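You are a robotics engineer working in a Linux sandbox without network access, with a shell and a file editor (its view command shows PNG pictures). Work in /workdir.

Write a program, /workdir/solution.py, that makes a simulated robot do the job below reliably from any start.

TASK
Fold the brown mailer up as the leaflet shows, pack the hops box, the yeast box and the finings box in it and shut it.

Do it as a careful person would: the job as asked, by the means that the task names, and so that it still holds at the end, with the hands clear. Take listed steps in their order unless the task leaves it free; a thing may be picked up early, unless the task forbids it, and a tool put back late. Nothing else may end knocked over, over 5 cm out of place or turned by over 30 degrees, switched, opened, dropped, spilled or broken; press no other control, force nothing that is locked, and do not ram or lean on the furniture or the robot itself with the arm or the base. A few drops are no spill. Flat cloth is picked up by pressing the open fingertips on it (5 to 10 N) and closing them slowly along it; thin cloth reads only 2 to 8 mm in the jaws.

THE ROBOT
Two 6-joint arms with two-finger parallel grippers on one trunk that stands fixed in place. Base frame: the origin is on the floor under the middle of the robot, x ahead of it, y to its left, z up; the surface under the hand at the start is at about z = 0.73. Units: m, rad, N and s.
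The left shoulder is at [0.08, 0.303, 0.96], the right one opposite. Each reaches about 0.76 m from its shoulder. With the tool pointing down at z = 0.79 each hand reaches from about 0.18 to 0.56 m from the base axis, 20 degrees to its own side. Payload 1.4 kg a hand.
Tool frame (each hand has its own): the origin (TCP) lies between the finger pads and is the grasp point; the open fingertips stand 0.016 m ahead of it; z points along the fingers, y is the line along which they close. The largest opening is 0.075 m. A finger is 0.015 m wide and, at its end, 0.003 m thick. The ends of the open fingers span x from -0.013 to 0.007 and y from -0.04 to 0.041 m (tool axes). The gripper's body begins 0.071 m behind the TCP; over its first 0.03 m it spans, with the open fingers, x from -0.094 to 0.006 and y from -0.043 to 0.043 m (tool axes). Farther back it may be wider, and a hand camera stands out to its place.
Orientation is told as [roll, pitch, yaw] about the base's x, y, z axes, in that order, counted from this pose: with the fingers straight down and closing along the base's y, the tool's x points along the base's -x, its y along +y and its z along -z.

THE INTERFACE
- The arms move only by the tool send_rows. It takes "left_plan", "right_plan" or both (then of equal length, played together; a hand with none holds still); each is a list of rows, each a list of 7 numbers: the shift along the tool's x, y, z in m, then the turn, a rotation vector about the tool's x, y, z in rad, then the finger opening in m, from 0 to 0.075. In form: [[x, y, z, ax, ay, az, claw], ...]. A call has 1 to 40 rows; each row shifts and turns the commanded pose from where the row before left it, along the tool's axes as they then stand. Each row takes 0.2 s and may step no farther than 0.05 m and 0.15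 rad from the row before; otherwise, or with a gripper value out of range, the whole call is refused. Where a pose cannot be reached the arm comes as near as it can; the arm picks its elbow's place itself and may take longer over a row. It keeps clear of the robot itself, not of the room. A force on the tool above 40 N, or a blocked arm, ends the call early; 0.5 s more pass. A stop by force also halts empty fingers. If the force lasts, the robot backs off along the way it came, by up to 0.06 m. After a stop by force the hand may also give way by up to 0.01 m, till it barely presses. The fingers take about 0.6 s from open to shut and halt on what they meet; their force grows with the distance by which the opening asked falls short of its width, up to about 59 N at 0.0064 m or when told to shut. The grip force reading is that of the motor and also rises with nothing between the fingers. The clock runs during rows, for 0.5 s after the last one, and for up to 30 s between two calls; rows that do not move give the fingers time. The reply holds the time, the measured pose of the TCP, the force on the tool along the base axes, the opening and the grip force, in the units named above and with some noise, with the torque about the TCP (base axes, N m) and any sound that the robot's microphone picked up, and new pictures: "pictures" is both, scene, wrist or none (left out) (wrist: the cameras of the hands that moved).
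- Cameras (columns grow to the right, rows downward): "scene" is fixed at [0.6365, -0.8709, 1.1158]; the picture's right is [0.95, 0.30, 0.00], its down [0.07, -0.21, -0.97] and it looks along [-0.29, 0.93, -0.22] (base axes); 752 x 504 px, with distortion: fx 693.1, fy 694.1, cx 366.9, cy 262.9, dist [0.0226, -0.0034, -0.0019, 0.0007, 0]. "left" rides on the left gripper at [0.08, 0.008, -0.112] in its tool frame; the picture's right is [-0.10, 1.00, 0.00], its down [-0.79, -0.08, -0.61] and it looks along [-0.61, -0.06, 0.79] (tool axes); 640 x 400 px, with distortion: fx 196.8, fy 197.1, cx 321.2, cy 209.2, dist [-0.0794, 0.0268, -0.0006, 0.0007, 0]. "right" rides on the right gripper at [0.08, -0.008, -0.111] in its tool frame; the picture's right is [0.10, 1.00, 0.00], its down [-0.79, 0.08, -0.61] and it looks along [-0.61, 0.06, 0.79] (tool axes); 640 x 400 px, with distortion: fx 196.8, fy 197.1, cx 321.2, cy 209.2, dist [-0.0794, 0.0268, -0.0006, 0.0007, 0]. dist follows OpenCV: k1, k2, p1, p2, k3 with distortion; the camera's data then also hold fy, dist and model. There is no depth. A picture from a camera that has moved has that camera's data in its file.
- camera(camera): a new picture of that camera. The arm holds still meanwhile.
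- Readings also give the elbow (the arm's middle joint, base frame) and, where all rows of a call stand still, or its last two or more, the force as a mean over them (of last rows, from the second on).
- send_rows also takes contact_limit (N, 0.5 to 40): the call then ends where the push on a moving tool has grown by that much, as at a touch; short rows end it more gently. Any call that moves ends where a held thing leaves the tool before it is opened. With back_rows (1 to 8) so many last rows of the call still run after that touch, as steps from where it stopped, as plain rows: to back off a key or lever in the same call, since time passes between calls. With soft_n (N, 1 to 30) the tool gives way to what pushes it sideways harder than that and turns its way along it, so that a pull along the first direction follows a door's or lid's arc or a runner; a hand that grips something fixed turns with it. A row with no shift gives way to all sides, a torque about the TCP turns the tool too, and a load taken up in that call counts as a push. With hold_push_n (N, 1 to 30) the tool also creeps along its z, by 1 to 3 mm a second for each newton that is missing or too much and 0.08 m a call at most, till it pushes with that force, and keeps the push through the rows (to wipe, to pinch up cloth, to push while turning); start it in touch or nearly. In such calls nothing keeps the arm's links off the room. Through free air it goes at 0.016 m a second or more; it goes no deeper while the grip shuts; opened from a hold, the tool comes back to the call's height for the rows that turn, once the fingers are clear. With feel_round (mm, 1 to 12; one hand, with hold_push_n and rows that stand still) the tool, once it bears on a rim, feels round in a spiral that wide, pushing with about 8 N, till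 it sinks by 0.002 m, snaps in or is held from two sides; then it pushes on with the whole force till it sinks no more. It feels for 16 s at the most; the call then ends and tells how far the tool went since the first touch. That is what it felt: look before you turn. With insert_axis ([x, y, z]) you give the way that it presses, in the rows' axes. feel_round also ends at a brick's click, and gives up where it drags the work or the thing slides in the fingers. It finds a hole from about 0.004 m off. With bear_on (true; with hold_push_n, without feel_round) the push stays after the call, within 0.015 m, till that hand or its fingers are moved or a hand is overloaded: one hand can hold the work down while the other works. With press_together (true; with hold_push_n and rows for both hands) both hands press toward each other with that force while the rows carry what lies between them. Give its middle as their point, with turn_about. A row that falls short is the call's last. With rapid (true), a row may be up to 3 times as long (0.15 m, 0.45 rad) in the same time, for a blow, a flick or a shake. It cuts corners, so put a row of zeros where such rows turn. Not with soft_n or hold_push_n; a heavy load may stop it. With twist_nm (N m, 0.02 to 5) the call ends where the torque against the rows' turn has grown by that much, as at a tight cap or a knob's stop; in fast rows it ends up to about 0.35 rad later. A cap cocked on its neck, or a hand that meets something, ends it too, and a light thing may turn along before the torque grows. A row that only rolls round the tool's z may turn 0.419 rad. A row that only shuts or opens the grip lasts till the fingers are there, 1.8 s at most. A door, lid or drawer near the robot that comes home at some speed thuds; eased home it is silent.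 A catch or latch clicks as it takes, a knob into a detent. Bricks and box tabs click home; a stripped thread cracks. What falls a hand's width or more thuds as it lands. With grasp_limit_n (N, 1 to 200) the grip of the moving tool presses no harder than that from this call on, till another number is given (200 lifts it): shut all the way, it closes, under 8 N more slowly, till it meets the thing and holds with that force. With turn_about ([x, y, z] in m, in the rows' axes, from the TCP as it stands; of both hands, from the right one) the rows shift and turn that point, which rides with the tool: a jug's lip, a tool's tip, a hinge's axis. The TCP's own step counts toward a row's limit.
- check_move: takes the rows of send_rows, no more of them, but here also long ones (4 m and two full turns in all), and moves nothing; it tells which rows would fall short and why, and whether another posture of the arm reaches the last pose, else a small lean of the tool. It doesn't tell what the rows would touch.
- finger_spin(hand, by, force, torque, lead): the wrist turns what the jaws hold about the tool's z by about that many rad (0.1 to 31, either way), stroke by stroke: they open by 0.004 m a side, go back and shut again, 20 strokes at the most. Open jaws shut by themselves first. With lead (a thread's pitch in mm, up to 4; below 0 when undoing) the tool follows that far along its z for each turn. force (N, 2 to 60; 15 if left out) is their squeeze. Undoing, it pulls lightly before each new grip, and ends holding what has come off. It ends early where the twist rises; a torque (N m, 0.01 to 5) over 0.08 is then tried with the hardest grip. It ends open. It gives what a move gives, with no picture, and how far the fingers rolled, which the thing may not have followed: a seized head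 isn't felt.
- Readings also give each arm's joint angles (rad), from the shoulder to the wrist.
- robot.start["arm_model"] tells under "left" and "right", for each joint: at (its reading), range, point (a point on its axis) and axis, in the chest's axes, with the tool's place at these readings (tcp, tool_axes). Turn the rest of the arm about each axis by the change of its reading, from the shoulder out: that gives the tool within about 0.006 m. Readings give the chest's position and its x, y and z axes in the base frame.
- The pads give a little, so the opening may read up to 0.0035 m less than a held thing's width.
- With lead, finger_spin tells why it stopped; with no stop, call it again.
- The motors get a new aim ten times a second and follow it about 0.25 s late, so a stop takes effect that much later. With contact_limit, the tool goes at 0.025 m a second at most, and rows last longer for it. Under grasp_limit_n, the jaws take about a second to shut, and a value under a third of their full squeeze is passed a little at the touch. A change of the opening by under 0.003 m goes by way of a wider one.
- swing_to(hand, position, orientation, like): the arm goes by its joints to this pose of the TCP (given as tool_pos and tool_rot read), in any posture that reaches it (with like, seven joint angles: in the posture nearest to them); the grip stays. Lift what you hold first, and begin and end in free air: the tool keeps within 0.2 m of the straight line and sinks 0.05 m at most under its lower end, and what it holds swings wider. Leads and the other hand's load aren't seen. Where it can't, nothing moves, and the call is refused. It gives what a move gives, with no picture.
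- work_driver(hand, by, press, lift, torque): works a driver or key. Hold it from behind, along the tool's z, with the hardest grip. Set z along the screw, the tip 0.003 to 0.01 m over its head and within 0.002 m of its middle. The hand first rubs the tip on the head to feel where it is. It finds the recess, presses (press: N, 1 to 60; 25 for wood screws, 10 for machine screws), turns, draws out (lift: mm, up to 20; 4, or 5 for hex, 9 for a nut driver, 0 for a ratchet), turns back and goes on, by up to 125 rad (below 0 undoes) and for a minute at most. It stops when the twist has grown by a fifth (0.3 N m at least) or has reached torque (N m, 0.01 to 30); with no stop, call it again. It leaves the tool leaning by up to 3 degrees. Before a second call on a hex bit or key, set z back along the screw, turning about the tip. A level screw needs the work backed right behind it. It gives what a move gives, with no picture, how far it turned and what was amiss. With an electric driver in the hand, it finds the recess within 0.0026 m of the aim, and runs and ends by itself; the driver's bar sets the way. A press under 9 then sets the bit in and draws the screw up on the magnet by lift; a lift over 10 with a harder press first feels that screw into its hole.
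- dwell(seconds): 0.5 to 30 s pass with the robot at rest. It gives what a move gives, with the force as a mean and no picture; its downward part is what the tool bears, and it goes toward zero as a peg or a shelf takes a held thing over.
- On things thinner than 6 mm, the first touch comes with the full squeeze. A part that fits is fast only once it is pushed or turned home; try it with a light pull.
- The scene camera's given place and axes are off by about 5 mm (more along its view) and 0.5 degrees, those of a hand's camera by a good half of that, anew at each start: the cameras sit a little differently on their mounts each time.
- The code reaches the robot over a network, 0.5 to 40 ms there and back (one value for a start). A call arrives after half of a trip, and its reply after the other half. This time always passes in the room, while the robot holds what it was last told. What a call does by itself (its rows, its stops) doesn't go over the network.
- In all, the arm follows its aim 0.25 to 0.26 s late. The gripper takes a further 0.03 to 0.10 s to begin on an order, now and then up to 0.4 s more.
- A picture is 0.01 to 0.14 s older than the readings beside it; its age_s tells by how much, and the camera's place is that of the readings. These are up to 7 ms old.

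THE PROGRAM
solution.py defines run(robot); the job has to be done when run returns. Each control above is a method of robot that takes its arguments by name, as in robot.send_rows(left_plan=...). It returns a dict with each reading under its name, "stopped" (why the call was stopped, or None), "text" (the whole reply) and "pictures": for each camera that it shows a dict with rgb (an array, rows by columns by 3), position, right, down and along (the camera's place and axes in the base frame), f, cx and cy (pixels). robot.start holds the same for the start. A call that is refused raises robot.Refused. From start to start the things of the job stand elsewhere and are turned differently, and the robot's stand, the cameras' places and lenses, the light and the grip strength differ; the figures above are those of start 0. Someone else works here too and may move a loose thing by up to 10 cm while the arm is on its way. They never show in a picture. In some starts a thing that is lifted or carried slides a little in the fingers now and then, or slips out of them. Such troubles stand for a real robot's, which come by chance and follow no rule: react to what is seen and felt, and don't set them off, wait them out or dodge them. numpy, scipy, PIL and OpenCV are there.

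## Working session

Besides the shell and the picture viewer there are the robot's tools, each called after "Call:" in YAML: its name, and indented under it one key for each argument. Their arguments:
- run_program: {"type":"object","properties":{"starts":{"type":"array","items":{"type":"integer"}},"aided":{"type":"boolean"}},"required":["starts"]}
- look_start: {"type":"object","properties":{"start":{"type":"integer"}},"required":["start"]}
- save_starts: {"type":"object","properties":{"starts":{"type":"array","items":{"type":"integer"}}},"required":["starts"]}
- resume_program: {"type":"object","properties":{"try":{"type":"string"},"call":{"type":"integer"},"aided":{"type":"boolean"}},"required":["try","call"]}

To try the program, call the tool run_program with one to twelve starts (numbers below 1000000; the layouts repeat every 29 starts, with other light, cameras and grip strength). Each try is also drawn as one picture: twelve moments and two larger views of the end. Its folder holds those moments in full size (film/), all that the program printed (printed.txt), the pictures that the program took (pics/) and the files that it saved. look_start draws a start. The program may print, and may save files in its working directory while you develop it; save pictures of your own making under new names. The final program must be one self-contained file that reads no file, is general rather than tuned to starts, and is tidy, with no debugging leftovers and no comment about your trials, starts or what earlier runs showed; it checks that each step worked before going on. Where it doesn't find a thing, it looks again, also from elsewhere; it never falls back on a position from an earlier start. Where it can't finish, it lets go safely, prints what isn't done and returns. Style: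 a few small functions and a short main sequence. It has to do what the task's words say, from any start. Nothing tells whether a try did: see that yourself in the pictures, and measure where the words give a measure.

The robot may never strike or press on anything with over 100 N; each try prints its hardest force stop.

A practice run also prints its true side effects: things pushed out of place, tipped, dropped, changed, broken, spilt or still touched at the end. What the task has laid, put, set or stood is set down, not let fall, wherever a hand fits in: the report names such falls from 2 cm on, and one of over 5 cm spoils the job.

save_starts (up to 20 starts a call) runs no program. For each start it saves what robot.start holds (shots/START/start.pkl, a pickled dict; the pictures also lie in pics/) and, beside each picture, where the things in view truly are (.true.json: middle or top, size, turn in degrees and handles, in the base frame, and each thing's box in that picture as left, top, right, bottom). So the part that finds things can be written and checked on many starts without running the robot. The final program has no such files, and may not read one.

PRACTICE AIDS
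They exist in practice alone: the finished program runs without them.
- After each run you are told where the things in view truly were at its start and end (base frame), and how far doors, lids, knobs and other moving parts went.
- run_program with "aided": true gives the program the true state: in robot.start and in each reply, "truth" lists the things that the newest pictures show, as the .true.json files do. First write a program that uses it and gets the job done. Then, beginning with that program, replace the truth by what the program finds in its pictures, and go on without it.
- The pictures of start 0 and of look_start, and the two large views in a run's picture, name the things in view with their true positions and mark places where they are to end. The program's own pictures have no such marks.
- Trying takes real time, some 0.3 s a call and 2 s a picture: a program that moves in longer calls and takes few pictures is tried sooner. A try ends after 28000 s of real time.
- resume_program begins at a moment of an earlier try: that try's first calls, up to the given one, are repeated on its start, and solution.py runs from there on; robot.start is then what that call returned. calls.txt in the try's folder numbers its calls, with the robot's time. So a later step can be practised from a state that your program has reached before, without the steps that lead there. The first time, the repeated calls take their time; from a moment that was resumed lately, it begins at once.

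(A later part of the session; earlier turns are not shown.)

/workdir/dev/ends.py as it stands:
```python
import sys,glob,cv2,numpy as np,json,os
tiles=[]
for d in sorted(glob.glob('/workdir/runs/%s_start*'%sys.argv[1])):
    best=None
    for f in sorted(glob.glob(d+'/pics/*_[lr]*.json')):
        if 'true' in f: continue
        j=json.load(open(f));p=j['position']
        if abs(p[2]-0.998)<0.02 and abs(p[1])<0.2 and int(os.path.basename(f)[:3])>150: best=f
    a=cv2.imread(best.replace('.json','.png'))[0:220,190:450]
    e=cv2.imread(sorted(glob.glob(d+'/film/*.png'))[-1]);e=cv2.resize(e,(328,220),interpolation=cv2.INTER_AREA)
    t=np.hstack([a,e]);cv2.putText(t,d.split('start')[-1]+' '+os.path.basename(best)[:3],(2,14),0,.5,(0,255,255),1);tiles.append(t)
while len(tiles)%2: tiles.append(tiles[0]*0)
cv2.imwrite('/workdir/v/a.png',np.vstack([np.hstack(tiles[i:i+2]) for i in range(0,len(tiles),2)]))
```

View /workdir/v/a.png

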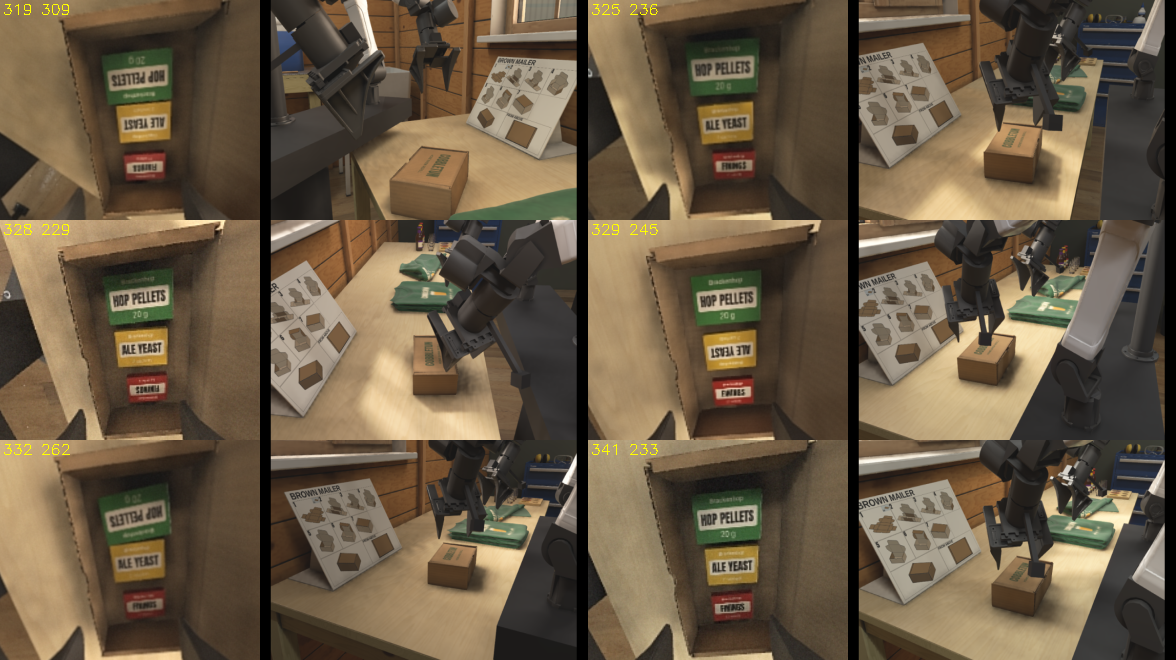

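Call:
run_program:
  starts: [375,349,350,351,352,353]

```text
start 375: the program ran to its end; ended at 698 s after 219 calls; force stops 0; side effects: none; picture: runs/104_start375/film.png
truly, at the start (base frame, m): brown mailer middle [0.282, -0.068, 0.731], turned -87.0 degrees; hops box middle [0.493, 0.188, 0.738], turned 73.0 degrees; brown mailer inside top [0.286, -0.068, 0.733], turned -87.0 degrees; yeast box middle [0.421, -0.29, 0.738], turned -52.0 degrees; finings box middle [0.535, -0.259, 0.738], turned -158.0 degrees; brown mailer left outer wall middle [0.274, 0.065, 0.731], turned to 0.0 degrees (shut 90.0, open 0.0); brown mailer left wall top middle [0.272, 0.102, 0.731], turned to 0.0 degrees (shut 90.0, open 0.0); brown mailer left inner wall middle [0.27, 0.14, 0.731], turned to 0.0 degrees (shut 90.0, open 0.0); brown mailer left front ear middle [0.18, 0.049, 0.731], turned to -0.0 degrees (shut 90.0, open 0.0); brown mailer left back ear middle [0.369, 0.06, 0.731], turned to 0.0 degrees (shut 90.0, open 0.0); brown mailer front wall middle [0.186, -0.073, 0.731], turned to 0.0 degrees (shut 90.0, open 0.0); brown mailer back wall middle [0.378, -0.063, 0.731], turned to -0.0 degrees (shut 90.0, open 0.0); brown mailer left lid wing middle [0.466, 0.055, 0.731], turned to 0.0 degrees (shut 90.0, open 0.0); brown mailer right inner wall middle [0.293, -0.276, 0.731], turned to 0.0 degrees (shut 90.0, open 0.0); brown mailer right wall top middle [0.291, -0.239, 0.731], turned to 0.0 degrees (shut 90.0, open 0.0); brown mailer right outer wall middle [0.289, -0.201, 0.731], turned to 0.0 degrees (shut 90.0, open 0.0)
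truly, at the end (base frame, m): brown mailer middle [0.404, 0.002, 0.731], turned -84.0 degrees; brown mailer left wall top middle [0.394, 0.096, 0.801], turned to 80.4 degrees (shut 90.0, open 0.0); brown mailer right wall top middle [0.413, -0.093, 0.801], turned to 80.2 degrees (shut 90.0, open 0.0); brown mailer left outer wall middle [0.394, 0.099, 0.766], turned to 89.7 degrees (shut 90.0, open 0.0); brown mailer left inner wall middle [0.394, 0.092, 0.768], turned to 98.9 degrees (shut 90.0, open 0.0); brown mailer right outer wall middle [0.414, -0.096, 0.766], turned to 89.7 degrees (shut 90.0, open 0.0); brown mailer right inner wall middle [0.413, -0.089, 0.768], turned to 99.2 degrees (shut 90.0, open 0.0); brown mailer lid middle [0.404, 0.002, 0.798], turned to 90.9 degrees (shut 90.0, open 0.0); brown mailer front wall middle [0.342, -0.005, 0.766], turned to 89.2 degrees (shut 90.0, open 0.0); leaflet middle [0.709, -0.042, 0.863], turned -91.0 degrees; folded green t-shirt middle [0.357, -0.595, 0.759], turned -89.0 degrees; folded green t-shirt middle [0.353, -0.593, 0.739], turned -91.0 degrees
truly, parts that move: brown mailer left outer wall turns from 90 (shut) to 0 (open) degrees: 0 at the start, 0 to 90.4 on the way, 89.7 at the end; brown mailer left wall top turns from 90 (shut) to 0 (open) degrees: 0 at the start, 0 to 98.8 on the way, 80.4 at the end; brown mailer left inner wall turns from 90 (shut) to 0 (open) degrees: 0 at the start, 0 to 111.7 on the way, 98.9 at the end; brown mailer left front ear turns from 90 (shut) to 0 (open) degrees: -0 at the start, -43.8 to 160.3 on the way, 89.6 at the end; brown mailer left back ear turns from 90 (shut) to 0 (open) degrees: 0 at the start, -3.4 to 155.8 on the way, 89.6 at the end; brown mailer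 front wall turns from 90 (shut) to 0 (open) degrees: 0 at the start, 0 to 152.3 on the way, 89.2 at the end; brown mailer back wall turns from 90 (shut) to 0 (open) degrees: -0 at the start, -0 to 94.6 on the way, 91.1 at the end; brown mailer left lid wing turns from 90 (shut) to 0 (open) degrees: 0 at the start, -15.8 to 94.8 on the way, 89.1 at the end
The mailer is folded, packed and shut.

start 349: the program ran to its end; ended at 694 s after 215 calls; force stops 0; side effects: none; picture: runs/104_start349/film.png
truly, at the start (base frame, m): brown mailer middle [0.332, 0.103, 0.731], turned -78.0 degrees; hops box middle [0.454, 0.35, 0.738], turned -173.0 degrees; brown mailer inside top [0.336, 0.104, 0.733], turned -78.0 degrees; yeast box middle [0.475, -0.269, 0.738], turned -1.0 degrees; finings box middle [0.588, -0.086, 0.738], turned -41.0 degrees; brown mailer left back ear middle [0.399, 0.243, 0.731], turned to 0.0 degrees (shut 90.0, open 0.0); brown mailer right wall top middle [0.368, -0.064, 0.731], turned to 0.0 degrees (shut 90.0, open 0.0); brown mailer right inner wall middle [0.376, -0.1, 0.731], turned to 0.0 degrees (shut 90.0, open 0.0); brown mailer right outer wall middle [0.36, -0.027, 0.731], turned to 0.0 degrees (shut 90.0, open 0.0); brown mailer right front ear middle [0.266, -0.037, 0.731], turned to -0.0 degrees (shut 90.0, open 0.0); brown mailer left outer wall middle [0.304, 0.233, 0.731], turned to 0.0 degrees (shut 90.0, open 0.0); brown mailer left lid wing middle [0.495, 0.254, 0.731], turned to 0.0 degrees (shut 90.0, open 0.0); brown mailer left wall top middle [0.296, 0.27, 0.731], turned to 0.0 degrees (shut 90.0, open 0.0); brown mailer back wall middle [0.426, 0.123, 0.731], turned to -0.0 degrees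 (shut 90.0, open 0.0); brown mailer left inner wall middle [0.289, 0.307, 0.731], turned to 0.0 degrees (shut 90.0, open 0.0); brown mailer lid middle [0.519, 0.143, 0.731], turned to -0.0 degrees (shut 90.0, open 0.0)
truly, at the end (base frame, m): brown mailer left wall top middle [0.384, 0.096, 0.801], turned to 80.0 degrees (shut 90.0, open 0.0); brown mailer right wall top middle [0.402, -0.093, 0.801], turned to 80.0 degrees (shut 90.0, open 0.0); brown mailer left front ear middle [0.348, 0.093, 0.766], turned to 89.5 degrees (shut 90.0, open 0.0); brown mailer left outer wall middle [0.383, 0.1, 0.766], turned to 89.7 degrees (shut 90.0, open 0.0); brown mailer left inner wall middle [0.384, 0.093, 0.768], turned to 99.3 degrees (shut 90.0, open 0.0); brown mailer right outer wall middle [0.402, -0.096, 0.766], turned to 89.7 degrees (shut 90.0, open 0.0); brown mailer right inner wall middle [0.402, -0.089, 0.768], turned to 99.3 degrees (shut 90.0, open 0.0); brown mailer lid middle [0.393, 0.002, 0.798], turned to 91.1 degrees (shut 90.0, open 0.0); brown mailer front wall middle [0.33, -0.005, 0.766], turned to 87.0 degrees (shut 90.0, open 0.0); brown mailer tuck flap middle [0.334, -0.004, 0.765], turned to 88.5 degrees (shut 90.0, open 0.0); folded green t-shirt middle [0.407, -0.495, 0.759], turned -89.0 degrees; folded green t-shirt middle [0.403, -0.493, 0.739], turned -91.0 degrees
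truly, parts that move: brown mailer left back ear turns from 90 (shut) to 0 (open) degrees: 0 at the start, -4.2 to 157.7 on the way, 89.6 at the end; brown mailer right wall top turns from 90 (shut) to 0 (open) degrees: 0 at the start, -0.5 to 98.1 on the way, 80 at the end; brown mailer right inner wall turns from 90 (shut) to 0 (open) degrees: 0 at the start, 0 to 109.4 on the way, 99.3 at the end; brown mailer right outer wall turns from 90 (shut) to 0 (open) degrees: 0 at the start, -0.1 to 90.4 on the way, 89.7 at the end; brown mailer right front ear turns from 90 (shut) to 0 (open) degrees: -0 at the start, -26.6 to 158.8 on the way, 89.5 at the end; brown mailer left outer wall turns from 90 (shut) to 0 (open) degrees: 0 at the start, 0 to 90.4 on the way, 89.7 at the end; brown mailer left lid wing turns from 90 (shut) to 0 (open) degrees: 0 at the start, -15.7 to 94.3 on the way, 89.2 at the end; brown mailer left wall top turns from 90 (shut) to 0 (open) degrees: 0 at the start, 0 to 99 on the way, 80 at the end
The mailer is folded, packed and shut.

start 350: the program ran to its end; ended at 682 s after 206 calls; force stops 0; side effects: none; picture: runs/104_start350/film.png
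truly, at the start (base frame, m): brown mailer middle [0.292, -0.099, 0.731], turned -89.0 degrees; hops box middle [0.547, 0.131, 0.738], turned -159.0 degrees; brown mailer inside top [0.296, -0.099, 0.733], turned -89.0 degrees; yeast box middle [0.4, -0.4, 0.738], turned 80.0 degrees; finings box middle [0.492, -0.338, 0.738], turned 8.0 degrees; brown mailer left outer wall middle [0.29, 0.034, 0.731], turned to 0.0 degrees (shut 90.0, open 0.0); brown mailer left wall top middle [0.289, 0.072, 0.731], turned to 0.0 degrees (shut 90.0, open 0.0); brown mailer left inner wall middle [0.289, 0.11, 0.731], turned to 0.0 degrees (shut 90.0, open 0.0); brown mailer left front ear middle [0.195, 0.023, 0.731], turned to -0.0 degrees (shut 90.0, open 0.0); brown mailer right inner wall middle [0.295, -0.307, 0.731], turned to 0.0 degrees (shut 90.0, open 0.0); brown mailer right wall top middle [0.294, -0.269, 0.731], turned to 0.0 degrees (shut 90.0, open 0.0); brown mailer left back ear middle [0.385, 0.025, 0.731], turned to 0.0 degrees (shut 90.0, open 0.0); brown mailer right back ear middle [0.388, -0.22, 0.731], turned to 0.0 degrees (shut 90.0, open 0.0); brown mailer right outer wall middle [0.294, -0.232, 0.731], turned to 0.0 degrees (shut 90.0, open 0.0); brown mailer front wall middle [0.196, -0.1, 0.731], turned to 0.0 degrees (shut 90.0, open 0.0); brown mailer back wall middle [0.388, -0.097, 0.731], turned to -0.0 degrees (shut 90.0, open 0.0)
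truly, at the end (base frame, m): brown mailer left wall top middle [0.386, 0.084, 0.801], turned to 79.8 degrees (shut 90.0, open 0.0); brown mailer right wall top middle [0.407, -0.105, 0.801], turned to 80.8 degrees (shut 90.0, open 0.0); brown mailer left front ear middle [0.352, 0.081, 0.765], turned to 89.6 degrees (shut 90.0, open 0.0); brown mailer left outer wall middle [0.386, 0.088, 0.766], turned to 89.7 degrees (shut 90.0, open 0.0); brown mailer left inner wall middle [0.386, 0.081, 0.768], turned to 99.6 degrees (shut 90.0, open 0.0); brown mailer right outer wall middle [0.407, -0.108, 0.766], turned to 89.7 degrees (shut 90.0, open 0.0); brown mailer right inner wall middle [0.406, -0.101, 0.768], turned to 98.5 degrees (shut 90.0, open 0.0); brown mailer lid middle [0.397, -0.01, 0.798], turned to 91.0 degrees (shut 90.0, open 0.0); brown mailer front wall middle [0.335, -0.017, 0.766], turned to 89.2 degrees (shut 90.0, open 0.0); brown mailer tuck flap middle [0.338, -0.017, 0.765], turned to 88.6 degrees (shut 90.0, open 0.0); brown mailer back wall middle [0.457, -0.004, 0.766], turned to 91.1 degrees (shut 90.0, open 0.0)
truly, parts that move: brown mailer left outer wall turns from 90 (shut) to 0 (open) degrees: 0 at the start, 0 to 90.3 on the way, 89.7 at the end; brown mailer left wall top turns from 90 (shut) to 0 (open) degrees: 0 at the start, 0 to 95.2 on the way, 79.8 at the end; brown mailer left inner wall turns from 90 (shut) to 0 (open) degrees: 0 at the start, 0 to 111.6 on the way, 99.6 at the end; brown mailer left front ear turns from 90 (shut) to 0 (open) degrees: -0 at the start, -39.2 to 158.5 on the way, 89.6 at the end; brown mailer right inner wall turns from 90 (shut) to 0 (open) degrees: 0 at the start, 0 to 111.3 on the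 way, 98.5 at the end; brown mailer right wall top turns from 90 (shut) to 0 (open) degrees: 0 at the start, -0.6 to 98.7 on the way, 80.8 at the end; brown mailer left back ear turns from 90 (shut) to 0 (open) degrees: 0 at the start, -3.2 to 159.5 on the way, 89.6 at the end; brown mailer right back ear turns from 90 (shut) to 0 (open) degrees: 0 at the start, -3.2 to 153.6 on the way, 89.6 at the end
The mailer is folded, packed and shut.

start 351: the program ran to its end; ended at 746 s after 231 calls; force stops 0; side effects: none; picture: runs/104_start351/film.png
truly, at the start (base frame, m): brown mailer middle [0.289, -0.109, 0.731], turned -91.0 degrees; hops box middle [0.313, 0.207, 0.738], turned 43.0 degrees; brown mailer inside top [0.293, -0.109, 0.733], turned -91.0 degrees; yeast box middle [0.392, -0.338, 0.738], turned 120.0 degrees; finings box middle [0.542, -0.362, 0.738], turned -2.0 degrees; brown mailer left outer wall middle [0.292, 0.024, 0.731], turned to 0.0 degrees (shut 90.0, open 0.0); brown mailer left wall top middle [0.293, 0.062, 0.731], turned to 0.0 degrees (shut 90.0, open 0.0); brown mailer left front ear middle [0.198, 0.016, 0.731], turned to -0.0 degrees (shut 90.0, open 0.0); brown mailer left inner wall middle [0.294, 0.099, 0.731], turned to 0.0 degrees (shut 90.0, open 0.0); brown mailer right inner wall middle [0.284, -0.317, 0.731], turned to 0.0 degrees (shut 90.0, open 0.0); brown mailer right back ear middle [0.381, -0.234, 0.731], turned to 0.0 degrees (shut 90.0, open 0.0); brown mailer left back ear middle [0.387, 0.011, 0.731], turned to 0.0 degrees (shut 90.0, open 0.0); brown mailer right wall top middle [0.285, -0.28, 0.731], turned to 0.0 degrees (shut 90.0, open 0.0); brown mailer right outer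 wall middle [0.286, -0.242, 0.731], turned to 0.0 degrees (shut 90.0, open 0.0); brown mailer front wall middle [0.193, -0.107, 0.731], turned to 0.0 degrees (shut 90.0, open 0.0); brown mailer right lid wing middle [0.477, -0.227, 0.731], turned to 0.0 degrees (shut 90.0, open 0.0)
truly, at the end (base frame, m): brown mailer middle [0.4, -0.001, 0.731], turned -84.0 degrees; brown mailer left wall top middle [0.39, 0.094, 0.801], turned to 80.0 degrees (shut 90.0, open 0.0); brown mailer right wall top middle [0.411, -0.096, 0.801], turned to 80.3 degrees (shut 90.0, open 0.0); brown mailer left outer wall middle [0.389, 0.097, 0.766], turned to 89.7 degrees (shut 90.0, open 0.0); brown mailer left inner wall middle [0.39, 0.09, 0.768], turned to 99.3 degrees (shut 90.0, open 0.0); brown mailer right outer wall middle [0.411, -0.099, 0.766], turned to 89.7 degrees (shut 90.0, open 0.0); brown mailer right inner wall middle [0.41, -0.092, 0.768], turned to 99.1 degrees (shut 90.0, open 0.0); brown mailer lid middle [0.4, -0.001, 0.798], turned to 91.1 degrees (shut 90.0, open 0.0); brown mailer front wall middle [0.338, -0.008, 0.766], turned to 88.7 degrees (shut 90.0, open 0.0); brown mailer tuck flap middle [0.342, -0.007, 0.765], turned to 88.5 degrees (shut 90.0, open 0.0); leaflet middle [0.713, -0.055, 0.863], turned -90.0 degrees; folded green t-shirt middle [0.357, -0.595, 0.759], turned -89.0 degrees; folded green t-shirt middle [0.353, -0.593, 0.739], turned -91.0 degrees
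truly, parts that move: brown mailer left outer wall turns from 90 (shut) to 0 (open) degrees: 0 at the start, -0.1 to 90.4 on the way, 89.7 at the end; brown mailer left wall top turns from 90 (shut) to 0 (open) degrees: 0 at the start, 0 to 99.3 on the way, 80 at the end; brown mailer left front ear turns from 90 (shut) to 0 (open) degrees: -0 at the start, -28.1 to 158.9 on the way, 89.5 at the end; brown mailer left inner wall turns from 90 (shut) to 0 (open) degrees: 0 at the start, 0 to 111.1 on the way, 99.3 at the end; brown mailer right inner wall turns from 90 (shut) to 0 (open) degrees: 0 at the start, 0 to 111 on the way, 99.1 at the end; brown mailer right back ear turns from 90 (shut) to 0 (open) degrees: 0 at the start, -4.1 to 155.9 on the way, 89.6 at the end; brown mailer left back ear turns from 90 (shut) to 0 (open) degrees: 0 at the start, -4.1 to 154.6 on the way, 89.6 at the end; brown mailer right wall top turns from 90 (shut) to 0 (open) degrees: 0 at the start, -0.8 to 98.8 on the way, 80.3 at the end
The mailer is folded, packed and shut.

start 352: the program ran to its end; ended at 716 s after 222 calls; force stops 0; side effects: none; picture: runs/104_start352/film.png
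truly, at the start (base frame, m): brown mailer middle [0.37, -0.076, 0.731], turned -103.0 degrees; hops box middle [0.61, 0.166, 0.738], turned -99.0 degrees; brown mailer inside top [0.374, -0.077, 0.733], turned -103.0 degrees; yeast box middle [0.548, -0.344, 0.738], turned 30.0 degrees; finings box middle [0.657, -0.34, 0.738], turned 70.0 degrees; brown mailer right inner wall middle [0.324, -0.279, 0.731], turned to 0.0 degrees (shut 90.0, open 0.0); brown mailer left front ear middle [0.305, 0.065, 0.731], turned to -0.0 degrees (shut 90.0, open 0.0); brown mailer right wall top middle [0.332, -0.242, 0.731], turned to 0.0 degrees (shut 90.0, open 0.0); brown mailer front wall middle [0.277, -0.054, 0.731], turned to 0.0 degrees (shut 90.0, open 0.0); brown mailer right outer wall middle [0.34, -0.205, 0.731], turned to 0.0 degrees (shut 90.0, open 0.0); brown mailer left outer wall middle [0.4, 0.054, 0.731], turned to 0.0 degrees (shut 90.0, open 0.0); brown mailer right front ear middle [0.25, -0.174, 0.731], turned to -0.0 degrees (shut 90.0, open 0.0); brown mailer right back ear middle [0.435, -0.216, 0.731], turned to 0.0 degrees (shut 90.0, open 0.0); brown mailer left wall top middle [0.408, 0.091, 0.731], turned to 0.0 degrees (shut 90.0, open 0.0); brown mailer left inner wall middle [0.417, 0.127, 0.731], turned to 0.0 degrees (shut 90.0, open 0.0); brown mailer left back ear middle [0.49, 0.023, 0.731], turned to 0.0 degrees (shut 90.0, open 0.0)
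truly, at the end (base frame, m): brown mailer left wall top middle [0.387, 0.081, 0.801], turned to 79.7 degrees (shut 90.0, open 0.0); brown mailer right wall top middle [0.41, -0.108, 0.801], turned to 79.2 degrees (shut 90.0, open 0.0); brown mailer left outer wall middle [0.387, 0.085, 0.766], turned to 89.7 degrees (shut 90.0, open 0.0); brown mailer left inner wall middle [0.388, 0.078, 0.768], turned to 99.7 degrees (shut 90.0, open 0.0); brown mailer right outer wall middle [0.411, -0.111, 0.766], turned to 89.7 degrees (shut 90.0, open 0.0); brown mailer right inner wall middle [0.41, -0.104, 0.768], turned to 100.1 degrees (shut 90.0, open 0.0); brown mailer lid middle [0.399, -0.013, 0.798], turned to 91.1 degrees (shut 90.0, open 0.0); brown mailer front wall middle [0.337, -0.021, 0.766], turned to 88.7 degrees (shut 90.0, open 0.0); brown mailer back wall middle [0.459, -0.006, 0.766], turned to 91.1 degrees (shut 90.0, open 0.0); folded green t-shirt middle [0.458, -0.594, 0.759], turned -89.0 degrees; folded green t-shirt middle [0.453, -0.593, 0.739], turned -91.0 degrees
truly, parts that move: brown mailer right inner wall turns from 90 (shut) to 0 (open) degrees: 0 at the start, 0 to 111.9 on the way, 100.1 at the end; brown mailer left front ear turns from 90 (shut) to 0 (open) degrees: -0 at the start, -49 to 159.7 on the way, 89.6 at the end; brown mailer right wall top turns from 90 (shut) to 0 (open) degrees: 0 at the start, -0.3 to 92.4 on the way, 79.2 at the end; brown mailer front wall turns from 90 (shut) to 0 (open) degrees: 0 at the start, 0 to 153.6 on the way, 88.7 at the end; brown mailer right outer wall turns from 90 (shut) to 0 (open) degrees: 0 at the start, 0 to 90.4 on the way, 89.7 at the end; brown mailer left outer wall turns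 from 90 (shut) to 0 (open) degrees: 0 at the start, 0 to 90.3 on the way, 89.7 at the end; brown mailer right front ear turns from 90 (shut) to 0 (open) degrees: -0 at the start, -49 to 157.4 on the way, 89.6 at the end; brown mailer right back ear turns from 90 (shut) to 0 (open) degrees: 0 at the start, -0.1 to 154.5 on the way, 89.5 at the end
The mailer is folded, packed and shut.

start 353: the program ran to its end; ended at 798 s after 251 calls; force stops 0; side effects: none; picture: runs/104_start353/film.png
truly, at the start (base frame, m): brown mailer middle [0.296, 0.029, 0.731], turned -72.0 degrees; hops box middle [0.517, 0.295, 0.738], turned 72.0 degrees; brown mailer inside top [0.3, 0.031, 0.733], turned -72.0 degrees; yeast box middle [0.53, -0.118, 0.738], turned -79.0 degrees; finings box middle [0.5, -0.267, 0.738], turned -28.0 degrees; brown mailer right outer wall middle [0.337, -0.097, 0.731], turned to 0.0 degrees (shut 90.0, open 0.0); brown mailer right wall top middle [0.349, -0.133, 0.731], turned to 0.0 degrees (shut 90.0, open 0.0); brown mailer right front ear middle [0.244, -0.116, 0.731], turned to -0.0 degrees (shut 90.0, open 0.0); brown mailer right inner wall middle [0.36, -0.168, 0.731], turned to 0.0 degrees (shut 90.0, open 0.0); brown mailer right back ear middle [0.424, -0.058, 0.731], turned to 0.0 degrees (shut 90.0, open 0.0); brown mailer front wall middle [0.205, 0.0, 0.731], turned to 0.0 degrees (shut 90.0, open 0.0); brown mailer back wall middle [0.387, 0.059, 0.731], turned to -0.0 degrees (shut 90.0, open 0.0); brown mailer left outer wall middle [0.255, 0.156, 0.731], turned to 0.0 degrees (shut 90.0, open 0.0); brown mailer left back ear middle [0.348, 0.175, 0.731], turned to 0.0 degrees (shut 90.0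, open 0.0); brown mailer left wall top middle [0.243, 0.192, 0.731], turned to 0.0 degrees (shut 90.0, open 0.0); brown mailer right lid wing middle [0.512, -0.019, 0.731], turned to 0.0 degrees (shut 90.0, open 0.0)
truly, at the end (base frame, m): brown mailer left wall top middle [0.385, 0.092, 0.801], turned to 80.1 degrees (shut 90.0, open 0.0); brown mailer right wall top middle [0.398, -0.098, 0.801], turned to 80.2 degrees (shut 90.0, open 0.0); brown mailer left front ear middle [0.35, 0.089, 0.766], turned to 89.5 degrees (shut 90.0, open 0.0); brown mailer left outer wall middle [0.385, 0.095, 0.766], turned to 89.7 degrees (shut 90.0, open 0.0); brown mailer left inner wall middle [0.386, 0.088, 0.768], turned to 99.2 degrees (shut 90.0, open 0.0); brown mailer right outer wall middle [0.398, -0.102, 0.766], turned to 89.7 degrees (shut 90.0, open 0.0); brown mailer right inner wall middle [0.398, -0.095, 0.768], turned to 99.1 degrees (shut 90.0, open 0.0); brown mailer lid middle [0.392, -0.003, 0.798], turned to 91.1 degrees (shut 90.0, open 0.0); brown mailer front wall middle [0.329, -0.008, 0.766], turned to 87.8 degrees (shut 90.0, open 0.0); brown mailer tuck flap middle [0.333, -0.007, 0.765], turned to 88.5 degrees (shut 90.0, open 0.0); folded green t-shirt middle [0.357, -0.495, 0.759], turned -89.0 degrees; folded green t-shirt middle [0.353, -0.493, 0.739], turned -91.0 degrees; leaflet middle [0.715, 0.093, 0.863], turned -90.0 degrees
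truly, parts that move: brown mailer right outer wall turns from 90 (shut) to 0 (open) degrees: 0 at the start, -0.2 to 90.3 on the way, 89.7 at the end; brown mailer right wall top turns from 90 (shut) to 0 (open) degrees: 0 at the start, -0.5 to 99 on the way, 80.2 at the end; brown mailer right front ear turns from 90 (shut) to 0 (open) degrees: -0 at the start, -35.2 to 160 on the way, 89.5 at the end; brown mailer right inner wall turns from 90 (shut) to 0 (open) degrees: 0 at the start, 0 to 104.7 on the way, 99.1 at the end; brown mailer right back ear turns from 90 (shut) to 0 (open) degrees: 0 at the start, -3.2 to 152.2 on the way, 89.5 at the end; brown mailer front wall turns from 90 (shut) to 0 (open) degrees: 0 at the start, 0 to 150.1 on the way, 87.8 at the end; brown mailer back wall turns from 90 (shut) to 0 (open) degrees: -0 at the start, -0 to 91.1 on the way, 91.1 at the end; brown mailer left outer wall turns from 90 (shut) to 0 (open) degrees: 0 at the start, 0 to 90.4 on the way, 89.7 at the end
The mailer is folded, packed and shut.
```

```bash
cd /workdir && python dev/ends.py 104
```

```text
(no output)
```

View /workdir/v/a.png

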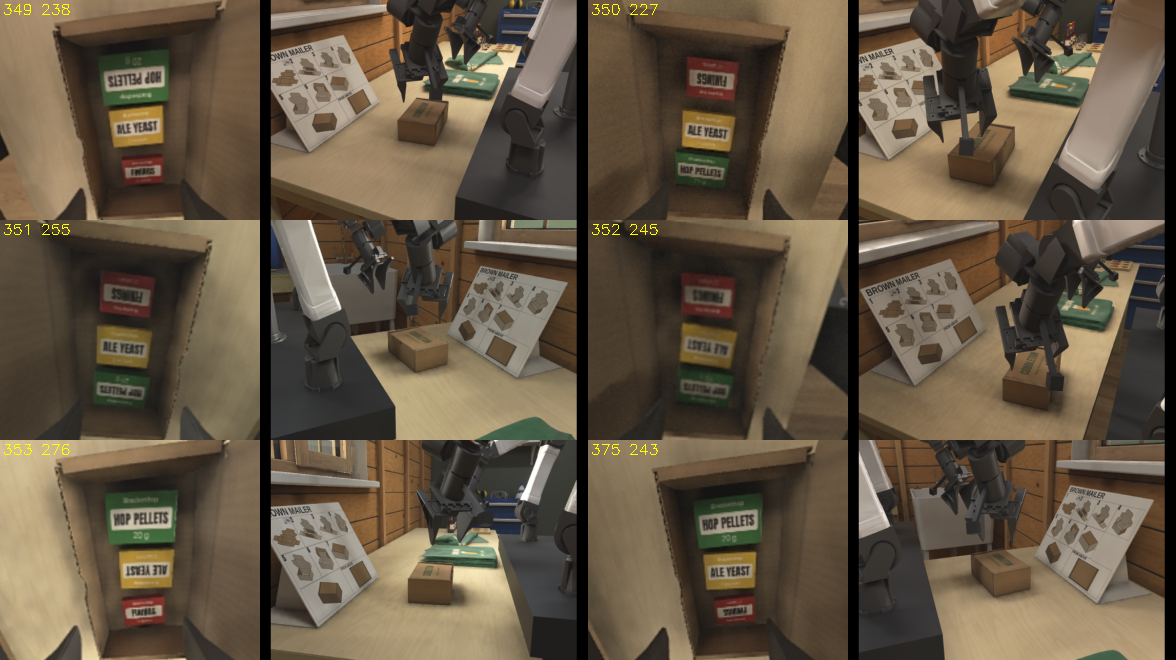

